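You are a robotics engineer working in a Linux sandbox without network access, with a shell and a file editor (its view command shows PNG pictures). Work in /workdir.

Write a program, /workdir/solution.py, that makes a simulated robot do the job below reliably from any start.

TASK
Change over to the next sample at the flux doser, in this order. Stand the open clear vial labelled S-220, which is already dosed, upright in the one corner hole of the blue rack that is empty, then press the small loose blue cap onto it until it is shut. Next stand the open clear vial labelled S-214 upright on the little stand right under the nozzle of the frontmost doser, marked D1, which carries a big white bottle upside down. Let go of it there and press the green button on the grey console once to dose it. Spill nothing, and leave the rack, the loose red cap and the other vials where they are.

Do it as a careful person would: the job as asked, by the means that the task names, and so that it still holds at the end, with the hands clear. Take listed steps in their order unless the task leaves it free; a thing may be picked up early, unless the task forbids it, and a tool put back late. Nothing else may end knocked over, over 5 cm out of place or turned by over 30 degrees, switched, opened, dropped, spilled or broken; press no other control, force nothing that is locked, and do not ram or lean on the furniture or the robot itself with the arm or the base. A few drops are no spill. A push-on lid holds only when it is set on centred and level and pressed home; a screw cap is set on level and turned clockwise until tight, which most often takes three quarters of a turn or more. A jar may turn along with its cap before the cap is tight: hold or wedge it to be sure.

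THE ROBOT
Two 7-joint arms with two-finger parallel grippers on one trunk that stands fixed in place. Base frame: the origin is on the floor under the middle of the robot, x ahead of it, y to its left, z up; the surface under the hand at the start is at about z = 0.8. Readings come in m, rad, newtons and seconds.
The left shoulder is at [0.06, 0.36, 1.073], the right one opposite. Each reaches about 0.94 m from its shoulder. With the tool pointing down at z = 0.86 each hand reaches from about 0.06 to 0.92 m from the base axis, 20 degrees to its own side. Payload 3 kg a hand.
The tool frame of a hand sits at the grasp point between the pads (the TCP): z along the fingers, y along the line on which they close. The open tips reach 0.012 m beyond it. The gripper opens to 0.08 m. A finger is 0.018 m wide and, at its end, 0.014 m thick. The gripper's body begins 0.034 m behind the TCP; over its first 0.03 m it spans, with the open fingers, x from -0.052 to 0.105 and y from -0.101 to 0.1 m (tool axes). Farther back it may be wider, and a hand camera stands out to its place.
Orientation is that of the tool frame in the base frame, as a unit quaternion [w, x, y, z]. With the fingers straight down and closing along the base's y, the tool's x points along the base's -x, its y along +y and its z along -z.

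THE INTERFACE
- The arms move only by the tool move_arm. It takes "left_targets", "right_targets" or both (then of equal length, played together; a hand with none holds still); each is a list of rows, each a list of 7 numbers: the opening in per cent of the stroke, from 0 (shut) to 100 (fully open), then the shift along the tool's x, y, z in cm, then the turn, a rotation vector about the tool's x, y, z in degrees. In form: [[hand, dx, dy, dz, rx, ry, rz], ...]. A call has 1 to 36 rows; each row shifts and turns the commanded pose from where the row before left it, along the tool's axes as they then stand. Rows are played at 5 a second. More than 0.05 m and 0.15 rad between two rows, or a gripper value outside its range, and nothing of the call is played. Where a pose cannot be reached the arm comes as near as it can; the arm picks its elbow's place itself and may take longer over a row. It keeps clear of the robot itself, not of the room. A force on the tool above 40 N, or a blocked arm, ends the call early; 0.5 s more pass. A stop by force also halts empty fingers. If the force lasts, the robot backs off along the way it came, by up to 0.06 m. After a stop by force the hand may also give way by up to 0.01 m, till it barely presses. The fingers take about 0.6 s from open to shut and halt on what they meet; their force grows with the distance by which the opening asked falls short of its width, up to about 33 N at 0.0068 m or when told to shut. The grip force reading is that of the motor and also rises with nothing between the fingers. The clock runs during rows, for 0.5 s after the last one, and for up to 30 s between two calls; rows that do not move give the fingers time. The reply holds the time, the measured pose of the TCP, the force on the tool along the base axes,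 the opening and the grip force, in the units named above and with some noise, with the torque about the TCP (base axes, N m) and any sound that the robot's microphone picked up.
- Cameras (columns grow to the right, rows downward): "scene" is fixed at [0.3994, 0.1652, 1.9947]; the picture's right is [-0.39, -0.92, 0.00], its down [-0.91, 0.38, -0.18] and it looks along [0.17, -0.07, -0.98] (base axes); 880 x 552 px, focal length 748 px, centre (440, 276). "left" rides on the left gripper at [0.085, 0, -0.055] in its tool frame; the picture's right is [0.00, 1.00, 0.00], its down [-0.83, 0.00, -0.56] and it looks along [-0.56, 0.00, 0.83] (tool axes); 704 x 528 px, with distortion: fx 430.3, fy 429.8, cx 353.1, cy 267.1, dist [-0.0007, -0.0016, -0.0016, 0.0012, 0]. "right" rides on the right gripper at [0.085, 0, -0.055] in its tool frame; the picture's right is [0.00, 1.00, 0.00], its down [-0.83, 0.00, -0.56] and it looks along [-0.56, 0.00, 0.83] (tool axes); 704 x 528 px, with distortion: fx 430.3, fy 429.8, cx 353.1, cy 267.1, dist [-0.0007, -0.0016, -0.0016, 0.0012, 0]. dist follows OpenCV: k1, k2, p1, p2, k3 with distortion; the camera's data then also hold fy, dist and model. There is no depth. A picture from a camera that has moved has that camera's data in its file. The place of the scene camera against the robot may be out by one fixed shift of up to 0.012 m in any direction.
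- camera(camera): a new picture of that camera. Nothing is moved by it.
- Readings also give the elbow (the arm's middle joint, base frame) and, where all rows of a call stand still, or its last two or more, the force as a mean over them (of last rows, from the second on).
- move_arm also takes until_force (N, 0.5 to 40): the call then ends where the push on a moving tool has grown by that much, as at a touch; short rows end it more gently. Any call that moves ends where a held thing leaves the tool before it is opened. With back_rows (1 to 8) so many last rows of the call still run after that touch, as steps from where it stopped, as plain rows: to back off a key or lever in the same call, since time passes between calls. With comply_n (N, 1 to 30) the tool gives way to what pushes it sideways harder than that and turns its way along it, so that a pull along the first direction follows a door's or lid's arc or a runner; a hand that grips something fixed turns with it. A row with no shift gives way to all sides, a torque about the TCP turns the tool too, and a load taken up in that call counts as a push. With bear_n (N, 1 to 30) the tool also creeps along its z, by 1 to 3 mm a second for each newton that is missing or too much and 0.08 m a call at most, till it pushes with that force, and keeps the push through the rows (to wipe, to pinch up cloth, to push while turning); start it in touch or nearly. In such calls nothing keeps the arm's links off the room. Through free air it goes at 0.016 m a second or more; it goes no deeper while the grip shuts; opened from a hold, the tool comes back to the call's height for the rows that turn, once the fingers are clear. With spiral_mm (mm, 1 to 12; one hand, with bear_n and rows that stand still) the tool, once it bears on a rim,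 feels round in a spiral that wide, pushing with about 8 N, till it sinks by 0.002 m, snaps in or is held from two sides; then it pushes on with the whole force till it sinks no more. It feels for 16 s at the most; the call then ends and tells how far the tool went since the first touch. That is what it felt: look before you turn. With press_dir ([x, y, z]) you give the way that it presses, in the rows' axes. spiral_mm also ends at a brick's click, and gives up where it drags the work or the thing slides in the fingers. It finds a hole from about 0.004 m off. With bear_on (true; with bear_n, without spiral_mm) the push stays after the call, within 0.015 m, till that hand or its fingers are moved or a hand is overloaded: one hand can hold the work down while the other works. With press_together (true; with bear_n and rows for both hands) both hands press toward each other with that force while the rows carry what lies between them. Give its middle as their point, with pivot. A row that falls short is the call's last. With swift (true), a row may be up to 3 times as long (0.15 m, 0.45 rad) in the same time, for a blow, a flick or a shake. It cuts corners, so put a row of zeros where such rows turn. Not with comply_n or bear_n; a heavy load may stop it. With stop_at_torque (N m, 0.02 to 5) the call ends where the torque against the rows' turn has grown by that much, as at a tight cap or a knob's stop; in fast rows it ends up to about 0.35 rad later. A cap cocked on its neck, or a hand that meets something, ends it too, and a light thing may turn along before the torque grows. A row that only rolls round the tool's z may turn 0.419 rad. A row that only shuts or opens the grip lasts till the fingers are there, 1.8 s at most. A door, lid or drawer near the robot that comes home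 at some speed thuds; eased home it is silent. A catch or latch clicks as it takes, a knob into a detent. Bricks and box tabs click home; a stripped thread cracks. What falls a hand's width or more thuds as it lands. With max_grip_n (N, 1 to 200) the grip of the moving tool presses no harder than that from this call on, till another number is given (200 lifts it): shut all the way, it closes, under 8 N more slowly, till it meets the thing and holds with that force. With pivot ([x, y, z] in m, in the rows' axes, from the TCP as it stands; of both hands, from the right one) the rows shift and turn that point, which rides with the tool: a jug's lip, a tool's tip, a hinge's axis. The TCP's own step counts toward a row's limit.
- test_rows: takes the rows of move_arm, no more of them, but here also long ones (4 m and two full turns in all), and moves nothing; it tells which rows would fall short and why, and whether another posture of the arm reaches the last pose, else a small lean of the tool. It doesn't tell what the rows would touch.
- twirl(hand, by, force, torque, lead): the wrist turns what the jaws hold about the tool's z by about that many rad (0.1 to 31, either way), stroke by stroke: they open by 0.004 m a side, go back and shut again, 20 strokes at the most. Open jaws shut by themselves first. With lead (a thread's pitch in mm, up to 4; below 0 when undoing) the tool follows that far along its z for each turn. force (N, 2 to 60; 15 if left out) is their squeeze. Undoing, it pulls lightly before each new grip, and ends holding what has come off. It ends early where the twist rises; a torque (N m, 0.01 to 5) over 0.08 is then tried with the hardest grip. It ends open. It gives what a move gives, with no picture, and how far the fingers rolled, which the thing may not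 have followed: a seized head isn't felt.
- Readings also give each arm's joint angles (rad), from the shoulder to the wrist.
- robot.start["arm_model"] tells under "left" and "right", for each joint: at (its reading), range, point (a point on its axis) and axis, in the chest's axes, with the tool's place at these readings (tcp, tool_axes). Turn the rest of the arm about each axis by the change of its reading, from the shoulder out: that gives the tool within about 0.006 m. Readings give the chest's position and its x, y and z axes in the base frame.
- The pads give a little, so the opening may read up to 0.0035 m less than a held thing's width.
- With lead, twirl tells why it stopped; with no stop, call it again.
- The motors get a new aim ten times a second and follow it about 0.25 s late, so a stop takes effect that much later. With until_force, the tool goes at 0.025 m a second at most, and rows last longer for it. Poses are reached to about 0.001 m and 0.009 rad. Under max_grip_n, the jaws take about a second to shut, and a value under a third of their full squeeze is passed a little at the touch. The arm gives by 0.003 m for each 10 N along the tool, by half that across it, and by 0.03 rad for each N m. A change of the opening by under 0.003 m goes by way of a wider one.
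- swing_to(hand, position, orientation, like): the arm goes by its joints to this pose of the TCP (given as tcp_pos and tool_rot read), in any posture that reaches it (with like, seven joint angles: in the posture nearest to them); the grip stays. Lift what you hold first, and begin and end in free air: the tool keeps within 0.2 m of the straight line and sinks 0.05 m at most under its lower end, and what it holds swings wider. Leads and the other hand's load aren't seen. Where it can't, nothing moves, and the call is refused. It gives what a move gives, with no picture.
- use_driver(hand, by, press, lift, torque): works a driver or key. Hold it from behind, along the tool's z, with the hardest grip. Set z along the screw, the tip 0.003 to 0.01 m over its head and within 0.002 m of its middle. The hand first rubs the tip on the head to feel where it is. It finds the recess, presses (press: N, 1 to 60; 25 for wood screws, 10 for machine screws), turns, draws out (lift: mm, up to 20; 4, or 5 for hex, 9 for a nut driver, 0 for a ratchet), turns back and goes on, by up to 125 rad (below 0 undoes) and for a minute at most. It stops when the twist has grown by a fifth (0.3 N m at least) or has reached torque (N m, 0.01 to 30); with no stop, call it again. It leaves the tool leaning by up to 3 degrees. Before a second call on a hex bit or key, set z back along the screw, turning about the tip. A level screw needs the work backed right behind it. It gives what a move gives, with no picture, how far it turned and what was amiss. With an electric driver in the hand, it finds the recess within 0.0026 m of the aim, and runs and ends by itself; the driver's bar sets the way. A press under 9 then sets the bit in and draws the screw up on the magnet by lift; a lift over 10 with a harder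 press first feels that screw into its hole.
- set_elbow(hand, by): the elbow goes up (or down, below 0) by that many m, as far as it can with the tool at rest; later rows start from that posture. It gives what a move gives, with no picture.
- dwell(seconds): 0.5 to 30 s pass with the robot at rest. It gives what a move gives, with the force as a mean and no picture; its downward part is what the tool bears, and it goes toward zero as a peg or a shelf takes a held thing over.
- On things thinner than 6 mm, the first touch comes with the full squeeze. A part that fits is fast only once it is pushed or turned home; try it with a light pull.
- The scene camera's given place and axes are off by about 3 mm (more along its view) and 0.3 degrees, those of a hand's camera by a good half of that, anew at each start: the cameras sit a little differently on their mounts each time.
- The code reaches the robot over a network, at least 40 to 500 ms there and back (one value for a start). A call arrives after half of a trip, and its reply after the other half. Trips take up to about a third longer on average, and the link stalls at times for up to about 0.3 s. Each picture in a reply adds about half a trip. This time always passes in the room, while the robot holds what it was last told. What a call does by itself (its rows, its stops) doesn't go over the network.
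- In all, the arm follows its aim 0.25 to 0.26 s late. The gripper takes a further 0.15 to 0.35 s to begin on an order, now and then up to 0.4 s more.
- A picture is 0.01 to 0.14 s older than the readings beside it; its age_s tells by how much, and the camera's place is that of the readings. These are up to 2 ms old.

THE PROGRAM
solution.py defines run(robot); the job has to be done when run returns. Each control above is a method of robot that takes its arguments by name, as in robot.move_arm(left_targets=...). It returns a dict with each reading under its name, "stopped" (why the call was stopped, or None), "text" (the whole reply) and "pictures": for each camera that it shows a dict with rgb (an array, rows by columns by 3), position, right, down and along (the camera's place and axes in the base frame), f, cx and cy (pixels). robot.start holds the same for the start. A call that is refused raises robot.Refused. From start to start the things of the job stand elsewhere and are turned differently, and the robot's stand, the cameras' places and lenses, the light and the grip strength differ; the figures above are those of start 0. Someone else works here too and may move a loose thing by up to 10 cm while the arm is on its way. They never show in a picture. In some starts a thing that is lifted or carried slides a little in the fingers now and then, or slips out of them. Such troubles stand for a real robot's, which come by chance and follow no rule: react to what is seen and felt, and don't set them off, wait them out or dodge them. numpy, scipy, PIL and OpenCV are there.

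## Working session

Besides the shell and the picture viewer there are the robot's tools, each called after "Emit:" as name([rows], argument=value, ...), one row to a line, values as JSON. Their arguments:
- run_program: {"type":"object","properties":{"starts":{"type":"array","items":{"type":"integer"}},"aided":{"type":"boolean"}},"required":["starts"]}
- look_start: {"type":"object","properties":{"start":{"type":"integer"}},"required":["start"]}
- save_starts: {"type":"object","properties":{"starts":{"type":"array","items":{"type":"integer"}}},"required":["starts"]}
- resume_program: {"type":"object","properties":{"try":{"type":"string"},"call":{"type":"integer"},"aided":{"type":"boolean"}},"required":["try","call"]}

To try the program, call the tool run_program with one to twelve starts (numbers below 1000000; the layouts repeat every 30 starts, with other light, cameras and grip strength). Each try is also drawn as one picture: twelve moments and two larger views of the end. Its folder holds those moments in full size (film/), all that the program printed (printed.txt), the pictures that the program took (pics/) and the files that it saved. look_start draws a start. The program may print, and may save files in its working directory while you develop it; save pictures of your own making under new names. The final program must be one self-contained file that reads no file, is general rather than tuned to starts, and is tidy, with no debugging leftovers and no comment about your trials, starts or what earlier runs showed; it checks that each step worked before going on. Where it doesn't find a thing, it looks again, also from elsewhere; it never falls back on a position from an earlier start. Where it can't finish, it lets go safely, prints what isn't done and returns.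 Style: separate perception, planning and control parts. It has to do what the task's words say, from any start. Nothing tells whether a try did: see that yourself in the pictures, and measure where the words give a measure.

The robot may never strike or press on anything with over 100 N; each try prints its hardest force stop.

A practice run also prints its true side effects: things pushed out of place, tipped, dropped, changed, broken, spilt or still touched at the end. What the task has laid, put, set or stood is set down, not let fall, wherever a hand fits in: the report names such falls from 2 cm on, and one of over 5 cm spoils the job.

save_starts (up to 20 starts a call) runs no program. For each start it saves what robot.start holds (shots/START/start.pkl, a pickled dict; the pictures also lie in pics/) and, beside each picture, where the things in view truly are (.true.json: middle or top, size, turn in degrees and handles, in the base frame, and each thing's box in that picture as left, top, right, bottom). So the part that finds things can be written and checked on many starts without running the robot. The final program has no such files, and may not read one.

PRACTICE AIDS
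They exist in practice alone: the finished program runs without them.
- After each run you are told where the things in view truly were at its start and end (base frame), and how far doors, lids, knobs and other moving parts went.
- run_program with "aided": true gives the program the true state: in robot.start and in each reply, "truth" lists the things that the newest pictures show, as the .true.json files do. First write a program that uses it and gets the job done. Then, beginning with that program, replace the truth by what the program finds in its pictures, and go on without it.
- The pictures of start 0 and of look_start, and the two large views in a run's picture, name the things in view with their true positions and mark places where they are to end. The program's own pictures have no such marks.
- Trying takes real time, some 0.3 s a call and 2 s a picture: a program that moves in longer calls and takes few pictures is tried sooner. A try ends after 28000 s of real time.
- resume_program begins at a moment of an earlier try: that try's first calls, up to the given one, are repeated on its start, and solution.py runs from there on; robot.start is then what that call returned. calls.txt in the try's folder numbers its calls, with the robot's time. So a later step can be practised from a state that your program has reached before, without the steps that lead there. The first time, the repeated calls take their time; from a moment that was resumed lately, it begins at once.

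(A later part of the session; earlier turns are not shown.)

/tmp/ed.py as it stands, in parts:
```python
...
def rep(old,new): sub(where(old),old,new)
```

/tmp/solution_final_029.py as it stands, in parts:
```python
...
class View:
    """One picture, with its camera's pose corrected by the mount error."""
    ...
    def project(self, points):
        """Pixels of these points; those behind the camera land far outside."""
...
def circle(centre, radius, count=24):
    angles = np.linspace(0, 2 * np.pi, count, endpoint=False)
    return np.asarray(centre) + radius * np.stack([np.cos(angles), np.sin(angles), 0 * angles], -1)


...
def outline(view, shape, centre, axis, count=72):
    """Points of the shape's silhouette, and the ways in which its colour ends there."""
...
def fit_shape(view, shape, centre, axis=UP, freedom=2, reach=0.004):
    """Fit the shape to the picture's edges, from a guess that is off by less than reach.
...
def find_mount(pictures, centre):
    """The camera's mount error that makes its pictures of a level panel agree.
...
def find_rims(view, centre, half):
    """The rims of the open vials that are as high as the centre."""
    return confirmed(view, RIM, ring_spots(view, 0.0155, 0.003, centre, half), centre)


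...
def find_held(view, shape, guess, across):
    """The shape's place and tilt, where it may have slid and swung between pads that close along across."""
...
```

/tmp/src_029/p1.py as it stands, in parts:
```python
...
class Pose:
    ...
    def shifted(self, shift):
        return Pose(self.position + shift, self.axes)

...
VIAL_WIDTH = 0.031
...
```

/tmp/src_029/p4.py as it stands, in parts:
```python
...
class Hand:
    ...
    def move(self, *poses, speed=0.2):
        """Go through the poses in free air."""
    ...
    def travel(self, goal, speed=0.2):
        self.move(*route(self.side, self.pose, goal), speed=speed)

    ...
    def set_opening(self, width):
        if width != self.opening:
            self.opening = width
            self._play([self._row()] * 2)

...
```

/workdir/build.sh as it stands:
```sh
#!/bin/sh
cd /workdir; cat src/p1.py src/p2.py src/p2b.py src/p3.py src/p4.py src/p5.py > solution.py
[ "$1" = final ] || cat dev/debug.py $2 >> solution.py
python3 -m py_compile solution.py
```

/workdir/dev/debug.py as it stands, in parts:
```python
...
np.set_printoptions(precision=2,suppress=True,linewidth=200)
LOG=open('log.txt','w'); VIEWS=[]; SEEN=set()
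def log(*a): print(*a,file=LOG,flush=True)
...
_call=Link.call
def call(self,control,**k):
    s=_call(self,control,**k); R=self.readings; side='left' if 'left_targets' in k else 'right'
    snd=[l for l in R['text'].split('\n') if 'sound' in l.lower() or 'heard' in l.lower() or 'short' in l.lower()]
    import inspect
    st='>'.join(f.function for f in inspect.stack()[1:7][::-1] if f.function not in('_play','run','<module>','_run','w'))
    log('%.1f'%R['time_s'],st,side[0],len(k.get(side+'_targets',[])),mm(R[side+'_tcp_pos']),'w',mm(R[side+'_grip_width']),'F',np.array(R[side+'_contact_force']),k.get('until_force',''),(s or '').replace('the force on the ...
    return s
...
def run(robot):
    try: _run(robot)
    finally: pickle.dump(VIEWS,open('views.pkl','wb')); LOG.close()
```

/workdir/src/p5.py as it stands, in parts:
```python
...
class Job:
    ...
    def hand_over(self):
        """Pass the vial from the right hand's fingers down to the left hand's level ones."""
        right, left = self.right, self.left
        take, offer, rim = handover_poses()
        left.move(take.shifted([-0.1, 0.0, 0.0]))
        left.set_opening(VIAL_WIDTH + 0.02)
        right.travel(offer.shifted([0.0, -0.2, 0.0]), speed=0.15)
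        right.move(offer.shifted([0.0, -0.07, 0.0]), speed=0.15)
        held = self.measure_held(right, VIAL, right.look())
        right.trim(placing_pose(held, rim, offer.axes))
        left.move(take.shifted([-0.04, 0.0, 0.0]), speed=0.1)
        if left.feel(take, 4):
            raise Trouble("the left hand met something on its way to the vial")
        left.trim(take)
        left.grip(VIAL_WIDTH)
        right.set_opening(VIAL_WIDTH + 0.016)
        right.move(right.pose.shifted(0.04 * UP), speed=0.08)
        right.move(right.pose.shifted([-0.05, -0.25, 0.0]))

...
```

View /workdir/runs/029_start208/film.png

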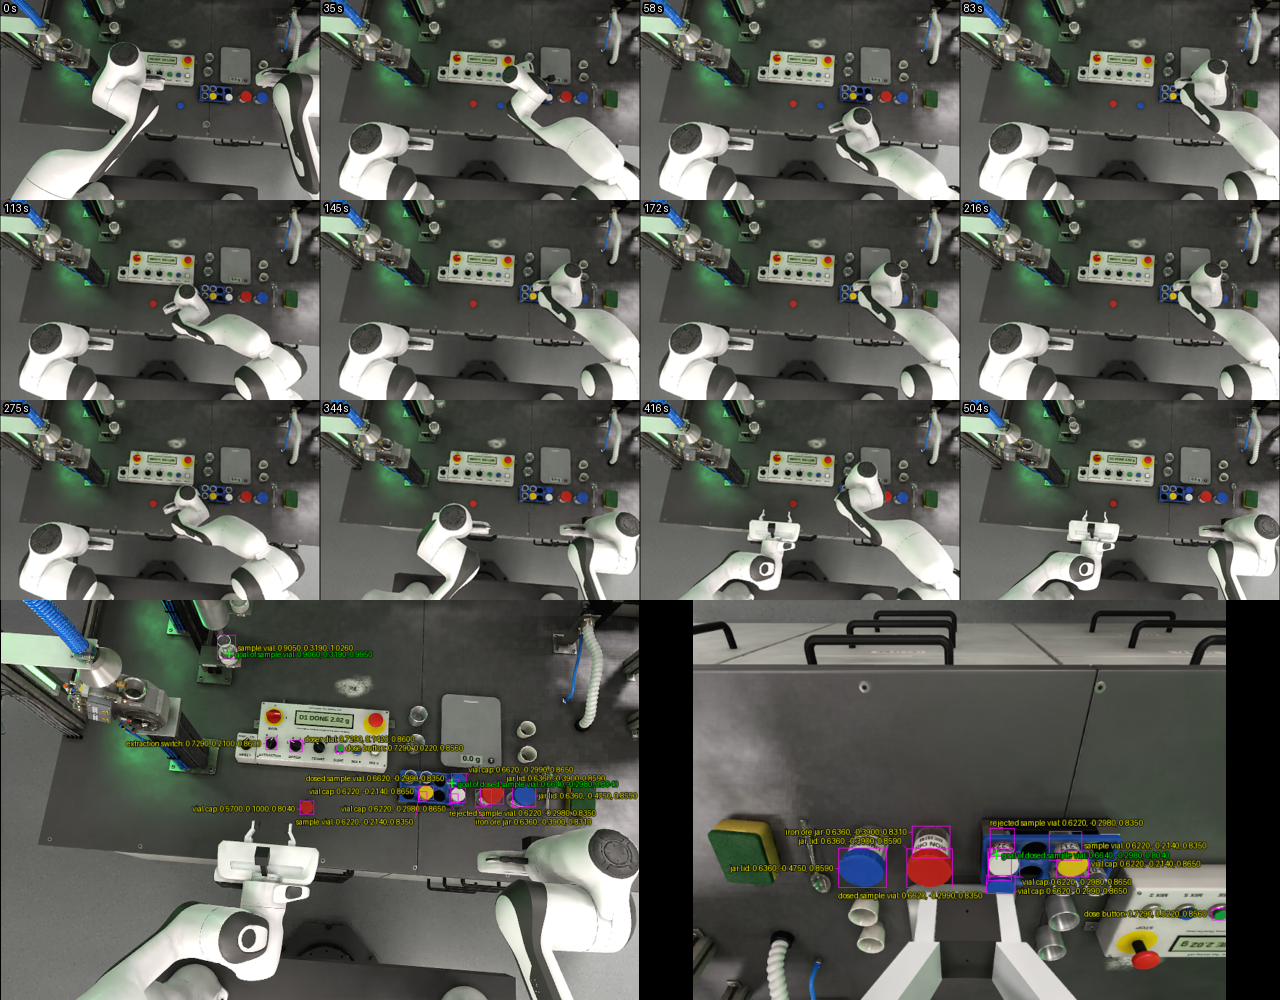

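```bash
cd /workdir && cat /tmp/ed.py; cat dev/captab.py; cat dev/summ.sh; python3 - <<'EOF'
import sys; sys.path.insert(0,'/tmp')
from ed import rep
rep('''        left.move(take.shifted([-0.1, 0.0, 0.0]))
        left.set_opening(VIAL_WIDTH + 0.02)
        right.travel(offer.shifted([0.0, -0.2, 0.0]), speed=0.15)
''','''        right.travel(offer.shifted([0.0, -0.2, 0.0]), speed=0.15)
        left.move(take.shifted([-0.1, 0.0, 0.0]))
        left.set_opening(VIAL_WIDTH + 0.02)
''')
EOF
python3 - <<'EOF'
s=open('/workdir/dev/debug.py').read()
if 'CALLS' not in s:
    s=s.replace("VIEWS=[];","VIEWS=[]; CALLS=[];")
    s=s.replace("    s=_call(self,control,**k); R=self.readings;","    B={n:v for n,v in self.readings.items() if n not in('pictures','arm_model')}\n    s=_call(self,control,**k); R=self.readings;")
    s=s.replace("    log('%.1f'%R['time_s']","    CALLS.append(dict(control=control,args=k,before=B,after={n:v for n,v in R.items() if n!='pictures'},stack=st))\n    log('%.1f'%R['time_s']")
    s=s.replace("'F',np.array(R[side+'_contact_force']),","'F',np.array(R[side+'_contact_force']),'T',np.array(R[side+'_ft_torque']),")
    s=s.replace("pickle.dump(VIEWS,open('views.pkl','wb'));","pickle.dump(VIEWS,open('views.pkl','wb')); pickle.dump(CALLS,open('calls.pkl','wb'));")
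    open('/workdir/dev/debug.py','w').write(s)
EOF
./build.sh dev
```

```text
import glob
def sub(path,old,new):
    s=open(path).read(); assert s.count(old)==1,(path,old,s.count(old)); open(path,'w').write(s.replace(old,new))
def where(old):
    fs=[f for f in sorted(glob.glob('src/p*.py')) if old in open(f).read()]; assert len(fs)==1,(old,fs); return fs[0]
def rep(old,new): sub(where(old),old,new)
import sys,re,numpy as np
for d in sys.argv[1:]:
    P=None;prev=None
    for l in open(d+'/log.txt'):
        v=lambda:np.array(re.search(r'\[([^\]]*)\]',l).group(1).split(),float)
        if 'placing_pose' in l: P=v(); yaw=l.split()[-1]
        if 'measure_held' in l: H=v()
        if 'press_cap_on>' in l and 'feel' in l: print(d[-8:],'yaw',yaw,'from',np.round(prev-P,1)[:2],'to',np.round(v()-P,1),l.split(']')[2].split()[0],'SNAP' if 'snap' in l else '')
        if 'press_cap_on>' in l: prev=v()
#!/bin/bash
# compact per-run digest
for d in "$@"; do echo "== $d $(tail -1 $d/printed.txt | cut -c1-150)"; grep -h "TROUBLE" $d/log.txt | cut -c1-140
 echo " mounts $(grep find_mount $d/log.txt | awk '{print $NF}' | xargs) room $(grep 'room ' $d/log.txt | awk '{print $2}' | xargs) hole $(grep shows_hole $d/log.txt | awk '{print $2}' | xargs) heard $(grep -o 'heard: [a-z, ]*' $d/log.txt | cut -c8- | xargs) capTouches $(grep -c 'press_cap_on>feel' $d/log.txt)"
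 grep measure_held $d/log.txt | sed 's/measure_held Fit//; s/  */ /g; s/ *-\?57\.[0-9]//; s/axis //; s/sup //' | tr '\n' ';'; echo
done
```

Emit:
run_program(starts=[208,218], aided=true)

```text
start 208: the program ran to its end; ended at 308 s after 138 calls; force stops 0; side effects: none; picture: runs/031_start208/film.png
truly, at the start (base frame, m): dosed sample vial middle [0.472, -0.185, 0.831], turned 94.0 degrees; corner blue rack well top [0.664, -0.298, 0.804], turned -90.0 degrees; sample vial middle [0.622, -0.172, 0.835], turned -90.0 degrees; first doser stand top [0.906, 0.319, 0.995], turned -90.0 degrees; dose button middle [0.729, 0.022, 0.856], slid to -0.0 (shut 0.0, open 0.004); front mixer cup middle [0.682, 0.433, 1.206], turned to 0.0 degrees (shut 0.0, open 360.0); front mixer clamp middle [0.671, 0.434, 1.268], turned to 0.0 degrees (shut 0.0, open 155.0); doser dial middle [0.729, 0.142, 0.86], turned to 0.0 degrees (shut 0.0, open 135.0); extraction switch middle [0.729, 0.21, 0.86], turned to 60.0 degrees (shut 0.0, open 60.0); grams dial middle [0.729, 0.078, 0.86], turned to 0.0 degrees (shut 0.0, open 100.0); vial cap middle [0.57, 0.1, 0.804], turned -90.0 degrees; reset switch middle [0.721, 0.278, 0.86], turned to 60.0 degrees (shut 0.0, open 60.0); vial cap middle [0.622, -0.298, 0.865], turned -90.0 degrees; jar lid middle [0.636, -0.39, 0.859], turned -90.0 degrees; front mixer button middle [0.729, -0.026, 0.856], slid to -0.0 (shut 0.0, open 0.004); vial cap middle [0.622, -0.214, 0.865], turned -90.0 degrees
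truly, at the end (base frame, m): dosed sample vial middle [0.664, -0.298, 0.835], turned 78.0 degrees; corner blue rack well top [0.664, -0.298, 0.804], turned -90.0 degrees; sample vial middle [0.906, 0.32, 1.026], turned -71.0 degrees; first doser stand top [0.906, 0.319, 0.995], turned -90.0 degrees; dose button middle [0.729, 0.022, 0.856], slid to -0.0 (shut 0.0, open 0.004); vial cap middle [0.622, -0.298, 0.865], turned -90.0 degrees; vial cap middle [0.57, 0.1, 0.804], turned -90.0 degrees; jar lid middle [0.636, -0.39, 0.859], turned -90.0 degrees; vial cap middle [0.622, -0.214, 0.865], turned -90.0 degrees; rejected sample vial middle [0.622, -0.298, 0.835], turned -90.0 degrees; vial cap middle [0.664, -0.298, 0.865], turned -118.0 degrees; jar lid middle [0.636, -0.475, 0.859], turned -90.0 degrees; iron ore jar middle [0.636, -0.39, 0.831], turned -90.0 degrees; doser dial middle [0.729, 0.142, 0.86], turned to 0.0 degrees (shut 0.0, open 135.0); sample vial middle [0.622, -0.214, 0.835], turned -90.0 degrees; extraction switch middle [0.729, 0.21, 0.86], turned to 60.0 degrees (shut 0.0, open 60.0)
truly, parts that move: dose button slides from 0 (shut) to 4 (open) mm: -0 at the start, -0 to 3.1 on the way, -0 at the end; front mixer cup turns from 0 (shut) to 360 (open) degrees: 0 at the start, 0 to 0 on the way, 0 at the end; front mixer clamp turns from 0 (shut) to 155 (open) degrees: 0 at the start, 0 to 0 on the way, 0 at the end; doser dial turns from 0 (shut) to 135 (open) degrees: 0 at the start, 0 to 0 on the way, 0 at the end; extraction switch turns from 0 (shut) to 60 (open) degrees: 60 at the start, 60 to 60 on the way, 60 at the end; grams dial turns from 0 (shut) to 100 (open) degrees: 0 at the start, 0 to 0 on the way, 0 at the end; reset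 switch turns from 0 (shut) to 60 (open) degrees: 60 at the start, 60 to 60 on the way, 60 at the end; front mixer button slides from 0 (shut) to 4 (open) mm: -0 at the start, -0 to -0 on the way, -0 at the end
Done.

start 218: the program ran to its end; ended at 336 s after 155 calls; force stops 0; side effects: none; picture: runs/031_start218/film.png
truly, at the start (base frame, m): dosed sample vial middle [0.381, -0.054, 0.831], turned -136.0 degrees; corner blue rack well top [0.561, -0.248, 0.804], turned -90.0 degrees; sample vial middle [0.519, -0.122, 0.835], turned -90.0 degrees; first doser stand top [0.856, 0.37, 0.995], turned -90.0 degrees; dose button middle [0.679, 0.072, 0.856], slid to -0.0 (shut 0.0, open 0.004); front mixer cup middle [0.632, 0.483, 1.206], turned to 0.0 degrees (shut 0.0, open 360.0); dosing cap middle [0.856, 0.37, 1.286], turned -90.0 degrees; vial cap middle [0.519, -0.164, 0.865], turned -90.0 degrees; flux bottle middle [0.856, 0.37, 1.431], turned -90.0 degrees; vial cap middle [0.519, -0.248, 0.865], turned -90.0 degrees; sample vial middle [0.519, -0.164, 0.835], turned -90.0 degrees; blank vial middle [0.561, -0.164, 0.835], turned -90.0 degrees; rejected sample vial middle [0.519, -0.248, 0.835], turned -90.0 degrees; jar lid middle [0.533, -0.34, 0.859], turned -90.0 degrees; blank vial middle [0.561, -0.122, 0.835], turned -90.0 degrees; small vial rack middle [0.54, -0.185, 0.821], turned -90.0 degrees
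truly, at the end (base frame, m): dosed sample vial middle [0.56, -0.247, 0.835], turned -166.0 degrees; sample vial middle [0.855, 0.37, 1.026], turned -60.0 degrees; first doser stand top [0.856, 0.37, 0.995], turned -90.0 degrees; dose button middle [0.679, 0.072, 0.856], slid to -0.0 (shut 0.0, open 0.004); jar lid middle [0.533, -0.34, 0.859], turned -90.0 degrees; vial cap middle [0.519, -0.248, 0.865], turned -90.0 degrees; jar lid middle [0.533, -0.425, 0.859], turned -90.0 degrees; vial cap middle [0.56, -0.247, 0.865], turned -115.0 degrees; iron ore jar middle [0.533, -0.34, 0.831], turned -90.0 degrees; rejected sample vial middle [0.519, -0.248, 0.835], turned -90.0 degrees; vial cap middle [0.52, 0.15, 0.804], turned -90.0 degrees; limestone jar middle [0.533, -0.425, 0.831], turned -90.0 degrees; vial cap middle [0.519, -0.164, 0.865], turned -90.0 degrees; grams dial middle [0.679, 0.128, 0.86], turned to 0.0 degrees (shut 0.0, open 100.0); doser dial middle [0.679, 0.192, 0.86], turned to 0.0 degrees (shut 0.0, open 135.0); sample vial middle [0.519, -0.164, 0.835], turned -90.0 degrees
truly, parts that move: dose button slides from 0 (shut) to 4 (open) mm: -0 at the start, -0 to 3.8 on the way, -0 at the end; front mixer cup turns from 0 (shut) to 360 (open) degrees: 0 at the start, 0 to 0 on the way, 0 at the end; front mixer button slides from 0 (shut) to 4 (open) mm: -0 at the start, -0 to -0 on the way, -0 at the end; grams dial turns from 0 (shut) to 100 (open) degrees: 0 at the start, 0 to 0 on the way, 0 at the end; rear mixer button slides from 0 (shut) to 4 (open) mm: -0 at the start, -0 to -0 on the way, -0 at the end; doser dial turns from 0 (shut) to 135 (open) degrees: 0 at the start, 0 to 0 on the way, 0 at the end; emergency stop button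 slides from 0 (shut) to 8 (open) mm: 0 at the start, 0 to 0 on the way, 0 at the end; extraction switch turns from 0 (shut) to 60 (open) degrees: 60 at the start, 60 to 60 on the way, 60 at the end
Done.
```

```bash
cd /workdir && python3 dev/captab.py runs/031_start208 runs/031_start218; grep -n "find_mount" runs/031_start208/log.txt; grep -A14 "press_cap_on>travel" runs/031_start208/log.txt | cut -c1-200; cat runs/029_start208/pics/074_right.json; ls runs/031_start208/pics/*.png | xargs -n1 basename | tr '\n' ' '
```

```text
start208 yaw 6 from [ 0.4 -0.2] to [ 1.1  0.1 -1.1] T SNAP
start208 yaw 6 from [1.1 0.1] to [ 0.9  0.3 -1.6] T 
start218 yaw 13 from [-0.1 -0.4] to [-0.5  0.7  4.5] T 
start218 yaw 13 from [ 0.4 -0.5] to [ 0.2 -0.7  4.2] T 
start218 yaw 13 from [ 0.  -0.3] to [-0.8  0.4  0.3] T SNAP
start218 yaw 13 from [-0.8  0.4] to [ 1.   0.6 -0.3] T 
19:   find_mount [-2.5  0.9  3.8 -0.1  3.  -6. ] 232
129:   find_mount [ 1.7  0.3 -0.2 -0.4 -4.2  7.8] 249
124.0 succeeds>cap_dosed_vial>press_cap_on>travel>move r 18 [ 664.5 -296.3  924.8] w 35.6 F [ 1.2 -0.2 -0.1] T [0.01 0.05 0.01]  
  pic 16 right
     T vial cap (0.665, -0.296, 0.914) 1
   find_held Fit [ 664.9 -295.5  913.4] axis [ 1.   0.3 57.3] sup 1.00
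   measure_held Fit [-0.5  0.8 11.4] axis [ -1.3  -0.1 -57.3] sup 1.00
   find_rims [ 664.3 -297.2  865. ]
   placing_pose Pose [ 663.7 -298.   876.4] yaw 6
127.2 succeeds>cap_dosed_vial>press_cap_on>trim>move r 8 [ 662.  -298.3  885.3] w 35.6 F [ 0.5 -0.4  0.5] T [ 0.01 -0.03 -0.01]  
128.3 succeeds>cap_dosed_vial>press_cap_on>trim>move r 2 [ 663.1 -298.2  884.6] w 35.6 F [-0.1 -0.4  0.1] T [ 0.    0.   -0.03]  
129.4 succeeds>cap_dosed_vial>press_cap_on>trim>move r 2 [ 663.1 -298.2  884.6] w 35.6 F [ 0.2 -1.1 -0.3] T [-0.02 -0.01  0.02]  
130.5 succeeds>cap_dosed_vial>press_cap_on>trim>move r 2 [ 664.1 -298.2  884.5] w 35.6 F [ 1.  -0.2  0.1] T [-0.04  0.   -0.02]  
133.9 attempt>succeeds>cap_dosed_vial>press_cap_on>feel r 26 [ 664.8 -297.9  875.3] w 35.6 F [ 0.5 -1.5  0.6] T [-0.01  0.01  0.02] 2.5 stopped in row 13 (right hand): TOUCH heard: snap
137.7 attempt>succeeds>cap_dosed_vial>press_cap_on>feel r 16 [ 664.6 -297.7  874.8] w 35.6 F [ 0.6 -0.5  1.6] T [ 0.02 -0.01 -0.01] 15 stopped in row 15 (right hand): TOUCH
139.2 attempt>succeeds>cap_dosed_vial>set_opening r 2 [ 663.6 -297.6  873.9] w 48.6 F [ 0.3 -0.2 -0.3] T [ 0.02  0.01 -0.01]  
141.6 attempt>succeeds>cap_dosed_vial>move r 8 [ 665.5 -298.   924.8] w 48.6 F [ 0.   1.2 -0.3] T [-0.02  0.   -0.02]  
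{"position": [0.5793, -0.3049, 0.9774], "right": [-0.1077, 0.9942, -0.0006], "down": [0.8174, 0.0889, 0.5692], "along": [0.5659, 0.0607, -0.8223], "f": 430.3, "cx": 353.1, "cy": 267.1, "fy": 429.8, "dist": [-0.0007, -0.0016, -0.0016, 0.0012, 0], "model": "radial", "age_s": 0.03}000_left.png 000_right.png 000_scene.png 004_right.png 006_right.png 009_right.png 011_right.png 014_right.png 016_right.png 019_right.png 022_right.png 024_right.png 037_right.png 046_right.png 051_right.png 053_right.png 056_right.png 057_right.png 060_right.png 075_right.png 086_right.png 091_left.png 094_left.png 096_left.png 098_left.png 103_left.png 106_left.png 112_right.png 113_right.png 115_right.png 129_right.png 143_left.png 154_left.png 
```

```bash
cd /workdir && cat > dev/m7.py <<'EOF'
import sys,json,pickle,numpy as np,cv2
sys.path.insert(0,'/tmp'); import importlib.util
spec=importlib.util.spec_from_file_location('S','/tmp/solution_final_029.py'); S=importlib.util.module_from_spec(spec); sys.modules['S']=S; spec.loader.exec_module(S)
np.set_printoptions(precision=2,suppress=True,linewidth=200)
def load(d,n):
    j=json.load(open(f'{d}/pics/{n}.json')); j['rgb']=cv2.imread(f'{d}/pics/{n}.png')[...,::-1]
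    return j
d='runs/029_start208'
P=[load(d,f'{n:03d}_right') for n in(4,6,9,11)]
print(P[0].keys())
mount,ag=S.find_mount(P,np.array([0.729,-0.002,0.85])); print(mount*1000,ag)
V=pickle.load(open('runs/031_start208/views.pkl','rb'))
v=V[0]; R=S.Rotation.from_quat(np.roll(v['rot'],-1)).as_matrix(); p=v['pic']
A=np.column_stack([p[n] for n in('right','down','along')])
cp=(np.array(p['position'])-v['tcp'])@R; cA=R.T@A; print(cp,cA)
tiles=[]
for n in(74,82,90,101,113,120,131,137,177,182,193,202):
    pic=load(d,f'{n:03d}_right'); view=S.View(pic,mount)
    A=np.column_stack([pic[k] for k in('right','down','along')]); R=A@cA.T; t=np.array(pic['position'])-R@cp
    fit=S.find_held(view,S.CAP,t-0.01*S.UP,R[:,1]); rims=S.find_rims(view,np.array([0.664,-0.298,0.865]),0.006)
    print(n,'tcp',t*1000,'held',(fit.centre-t)@R*1000,np.degrees(fit.axis@R),round(fit.support,2),'rim',np.array(rims)*1000)
    im=cv2.resize(np.ascontiguousarray(pic['rgb']),None,fx=2,fy=2,interpolation=cv2.INTER_CUBIC)
    for sh,c,a in [(S.CAP,fit.centre,fit.axis)]+[(S.RIM,r,S.UP) for r in rims]:
        for q in view.project(S.outline(view,sh,c,a)[0]): cv2.circle(im,tuple(np.round(2*q+0.5).astype(int).tolist()),1,(255,0,0),-1)
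    tiles.append(im[480:1056,480:930])
cv2.imwrite('pics/z208.png',np.vstack([np.hstack([tiles[i] for i in(0,1,2,7)]),np.hstack(tiles[8:12])])[...,::-1])
EOF
python3 dev/m7.py
```

```text
dict_keys(['position', 'right', 'down', 'along', 'f', 'cx', 'cy', 'fy', 'dist', 'model', 'age_s', 'rgb'])
[-2.25  0.73  4.39 -1.01  2.51 -3.13] 232
[ 0.09 -0.   -0.06] [[ 0.   -0.83 -0.56]
 [ 1.    0.    0.  ]
 [-0.   -0.56  0.83]]
74 tcp [ 665.07 -295.8   922.93] held [ 0.16 -0.09 10.78] [ -0.58   0.   -57.3 ] 1.0 rim [[ 663.52 -297.59  865.  ]]
82 tcp [ 663.61 -296.63  924.15] held [ 0.22 -0.1  10.75] [ -0.63   0.08 -57.3 ] 1.0 rim [[ 663.26 -297.46  865.  ]]
90 tcp [ 666.23 -296.27  924.77] held [ 0.13 -0.1  10.83] [ -0.49   0.02 -57.3 ] 1.0 rim [[ 662.95 -296.92  865.  ]]
101 tcp [ 665.09 -297.15  924.2 ] held [ 0.12 -0.06 10.95] [ -0.08  -0.09 -57.3 ] 0.96 rim [[ 662.85 -297.08  865.  ]]
113 tcp [ 664.6  -296.63  924.43] held [ 0.16 -0.08 10.93] [ -0.12  -0.17 -57.3 ] 0.97 rim [[ 662.96 -297.04  865.  ]]
120 tcp [ 665.01 -296.71  924.45] held [ 0.31 -0.05 10.8 ] [ -0.31  -0.12 -57.3 ] 0.97 rim [[ 662.85 -296.81  865.  ]]
131 tcp [ 663.82 -297.62  924.69] held [ 0.11 -0.07 10.96] [ -0.02  -0.16 -57.3 ] 0.97 rim [[ 662.77 -296.84  865.  ]]
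137 tcp [ 666.12 -297.44  924.85] held [ 0.17 -0.05 10.92] [ -0.1   -0.12 -57.3 ] 0.97 rim [[ 662.66 -296.85  865.  ]]
177 tcp [ 665.19 -295.58  924.83] held [-0.41  0.01 11.11] [ -0.63  -0.17 -57.3 ] 0.97 rim [[ 662.75 -296.82  865.  ]]
182 tcp [ 664.34 -298.2   924.17] held [-0.39 -0.   11.1 ] [ -0.67  -0.14 -57.3 ] 0.99 rim [[ 662.78 -297.04  865.  ]]
193 tcp [ 664.38 -297.76  925.22] held [-0.35  0.   11.06] [ -0.68  -0.18 -57.3 ] 0.99 rim [[ 662.41 -297.07  865.  ]]
202 tcp [ 664.31 -295.32  923.68] held [-0.47 -0.01 11.17] [ -0.53  -0.17 -57.29] 0.97 rim [[ 662.51 -297.08  865.  ]]
```

View /workdir/pics/z208.png

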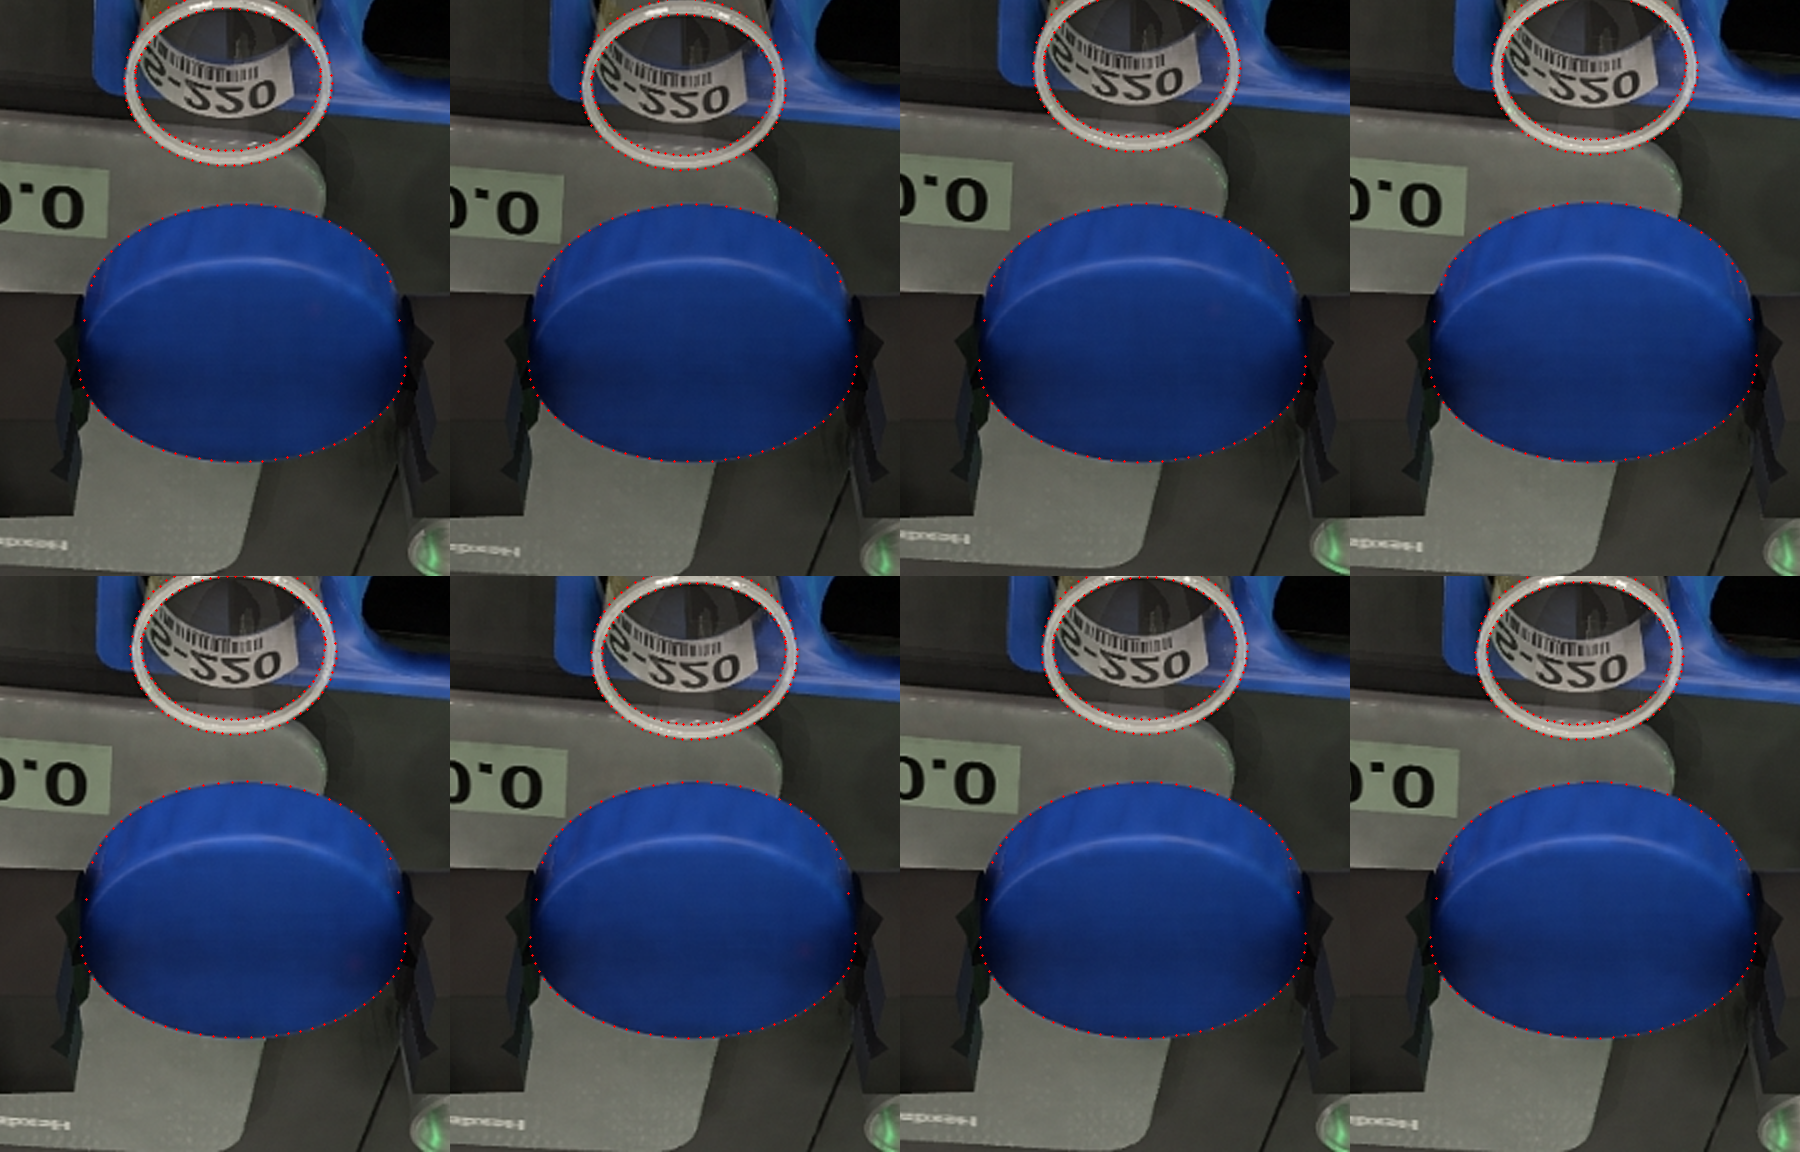

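```bash
cd /workdir && grep -l spiral dev/*.py src_ctx2/* runs/*/solution.py 2>/dev/null | head; cat > dev/m8.py <<'EOF'
import sys,re,glob,os,numpy as np
import matplotlib; matplotlib.use('Agg')
EOF
python3 dev/m8.py; cat > dev/m8.py <<'EOF'
import sys,re,glob,os,numpy as np,cv2
rows=[]
for d in sorted(glob.glob('runs/0*')):
    if not os.path.exists(d+'/log.txt'): continue
    P=None;prev=None;fresh=False
    for l in open(d+'/log.txt'):
        v=lambda:np.array(re.search(r'\[([^\]]*)\]',l).group(1).split(),float)
        if 'placing_pose' in l: P=v(); yaw=np.radians(float(l.split()[-1])); fresh=True
        if 'press_cap_on>' in l and 'feel' in l and fresh:
            fresh=False
            c,s=np.cos(yaw),np.sin(yaw); R=np.array([[c,s,0],[-s,c,0],[0,0,1]])
            rows.append((d[5:],R@(prev-P),R@(v()-P),'snap' in l))
        if 'press_cap_on>' in l: prev=v()
im=np.full((700,1400,3),255,np.uint8)
for k in(0,1):
    o=np.array([350+700*k,350])
    for r in(0.5,1,1.5,2): cv2.circle(im,tuple(o.tolist()),int(r*150),(200,200,200),1)
    for n,a,b,s in rows:
        q=(a,b)[k]; over=s or b[2]<2.5
        cv2.circle(im,tuple((o+150*np.array([q[0],-q[1]])).astype(int).tolist()),6,(0,160,0) if over else (0,0,255),-1)
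cv2.imwrite('pics/touch.png',im)
import collections
by=collections.OrderedDict()
for n,a,b,s in rows: by.setdefault(n,[]).append((b,s))
for n,L in by.items():
    if len(L)>1: print(n,' '.join('(%.1f %.1f %.1f)%s'%(*b,'S' if s else '') for b,s in L))
print(len(by),len(rows),collections.Counter(len(L) for L in by.values()))
EOF
python3 dev/m8.py
```

```text
014_start1 (0.1 0.0 4.2) (0.3 -0.2 4.4) (0.1 0.4 -0.1)S
014_start10 (0.2 -0.1 4.0) (0.6 -0.2 -0.4)S
014_start12 (-0.4 0.2 4.1) (0.8 0.3 0.9)
014_start2 (0.3 0.5 4.4) (0.8 -0.9 -0.2)S
015_start33 (-0.1 -0.5 5.0) (1.3 -0.3 -0.4)S
015_start34 (-0.1 -0.4 4.5) (-0.3 0.7 4.0) (-0.2 0.4 0.2)S
015_start38 (0.6 -0.5 3.7) (0.1 -1.2 3.8) (0.0 0.6 0.4)S
015_start39 (-0.1 0.0 3.9) (-0.5 -0.3 4.1) (0.8 0.2 3.6) (0.1 -0.2 0.0)S
021_start16 (-0.3 -0.8 4.2) (0.4 -0.7 0.2)S
022_start48 (0.0 -0.8 3.9) (1.3 0.9 0.0)
022_start49 (-0.3 0.3 4.3) (0.5 0.5 3.8) (0.1 -0.0 4.2) (-0.3 0.8 0.4)S
022_start56 (0.0 0.2 3.9) (1.2 0.8 -0.4)S
022_start58 (-0.2 0.1 3.8) (0.6 0.0 -0.4)S
026_start10 (0.1 0.3 4.3) (0.1 -0.1 0.6)
027_start12 (-1.0 -0.3 4.4) (0.3 0.7 4.4) (0.7 -0.6 -0.1)S
027_start16 (-0.4 0.1 4.1) (1.3 -0.8 3.8) (0.4 -0.0 4.2) (1.5 -0.3 -0.1)S
027_start22 (0.7 0.4 5.1) (0.9 0.3 4.9) (-0.1 -0.2 4.6) (-0.1 0.6 4.9) (-0.4 0.8 5.1) (-0.6 0.3 5.0) (0.3 1.1 5.0) (0.3 0.6 5.1) (1.8 -1.3 5.2) (0.2 -0.5 4.9) (-0.2 0.0 5.2) (-0.1 0.2 4.9) (0.3 1.0 5.2) (0.0 0.4 4.9) (1.6 0.2 4.8) (-0.6 0.5 5.0) (1.1 -0.6 4.6) (-0.5 -0.9 5.1) (0.6 -1.8 4.5) (1.3 -0.9 5.2) (-1.2 0.8 5.0) (-1.1 -0.5 5.1) (-0.6 -0.5 5.1) (-0.1 0.2 4.9)
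028_start65 (0.2 0.3 3.9) (-0.3 -0.5 -0.3)S
031_start218 (-0.3 0.8 4.5) (0.0 -0.7 4.2) (-0.7 0.6 0.3)S
41 93 Counter({1: 22, 2: 10, 3: 5, 4: 3, 24: 1})Traceback (most recent call last):
  File "/workdir/dev/m8.py", line 2, in <module>
    import matplotlib; matplotlib.use('Agg')
    ^^^^^^^^^^^^^^^^^
ModuleNotFoundError: No module named 'matplotlib'
```

View /workdir/pics/touch.png

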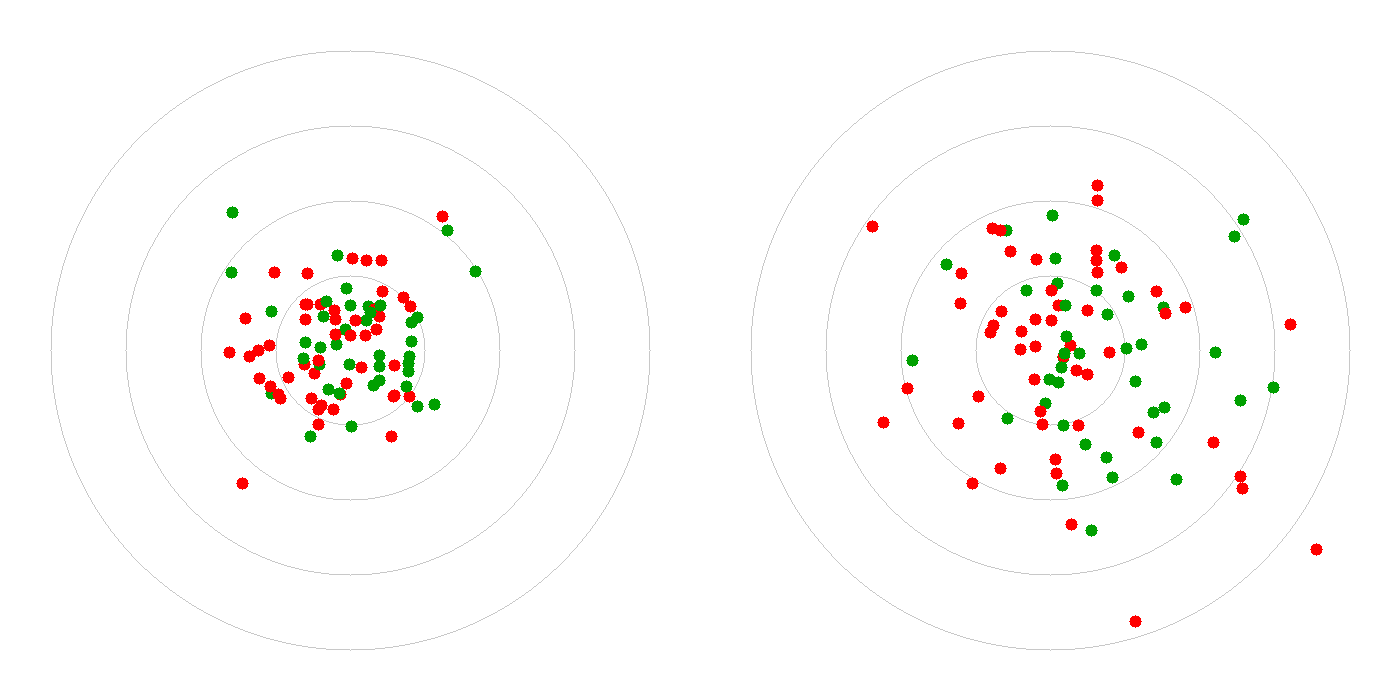

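```bash
cd /workdir && cat > dev/m9.py <<'EOF'
import sys,re,glob,os,pickle,numpy as np,importlib.util
spec=importlib.util.spec_from_file_location('S','/tmp/solution_final_029.py'); S=importlib.util.module_from_spec(spec); sys.modules['S']=S; spec.loader.exec_module(S)
np.set_printoptions(precision=2,suppress=True,linewidth=200)
out=[]
for d in sorted(glob.glob('runs/0*')):
    if not os.path.exists(d+'/log.txt') or not os.path.exists(d+'/views.pkl') or '027_start22' in d: continue
    V=None;mount=None;fresh=False
    for l in open(d+'/log.txt'):
        v=lambda:np.array(re.search(r'\[([^\]]*)\]',l).group(1).split(),float)
        if 'find_mount' in l and mount is None: mount=v()/1000
        if l.startswith('  pic'): k=int(l.split()[1])
        if 'find_rims' in l and '[' in l: rim=v()/1000
        if 'find_held' in l: H=v()/1000
        if 'placing_pose' in l: P=v(); yaw=np.radians(float(l.split()[-1])); fresh=True
        if 'press_cap_on>' in l and 'feel' in l and fresh and mount is not None:
            fresh=False
            V=V or pickle.load(open(d+'/views.pkl','rb'))
            c,s=np.cos(yaw),np.sin(yaw); R=np.array([[c,s,0],[-s,c,0],[0,0,1]])
            view=S.View(V[k]['pic'],mount)
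            f3=S.fit_shape(view,S.RIM,rim,freedom=3,reach=0.002); f5=S.fit_shape(view,S.RIM,rim,freedom=5,reach=0.002)
            T=V[k]['rot']; Rt=S.Rotation.from_quat(np.roll(T,-1)).as_matrix(); held=(H-np.array(V[k]['tcp']))@Rt*1000
            b=R@(v()-P); ok='snap' in l or b[2]<2.5
            out.append((d[5:],R@(prev-P),b,ok,R@(f3.centre-rim)*1000,R@(f5.centre-rim)*1000,held))
            print('%-13s'%d[5:],int(ok),out[-1][1][:2],b,'f3',out[-1][4],'f5',out[-1][5],np.degrees(R@f5.axis)[:2],'held',held)
        if 'press_cap_on>' in l: prev=v()
pickle.dump(out,open('/tmp/touch.pkl','wb'))
EOF
python3 dev/m9.py
```

```text
Traceback (most recent call last):
  File "/workdir/dev/m9.py", line 21, in <module>
    T=V[k]['rot']; Rt=S.Rotation.from_quat(np.roll(T,-1)).as_matrix(); held=(H-np.array(V[k]['tcp']))@Rt*1000
                                                                             ^
NameError: name 'H' is not defined
```

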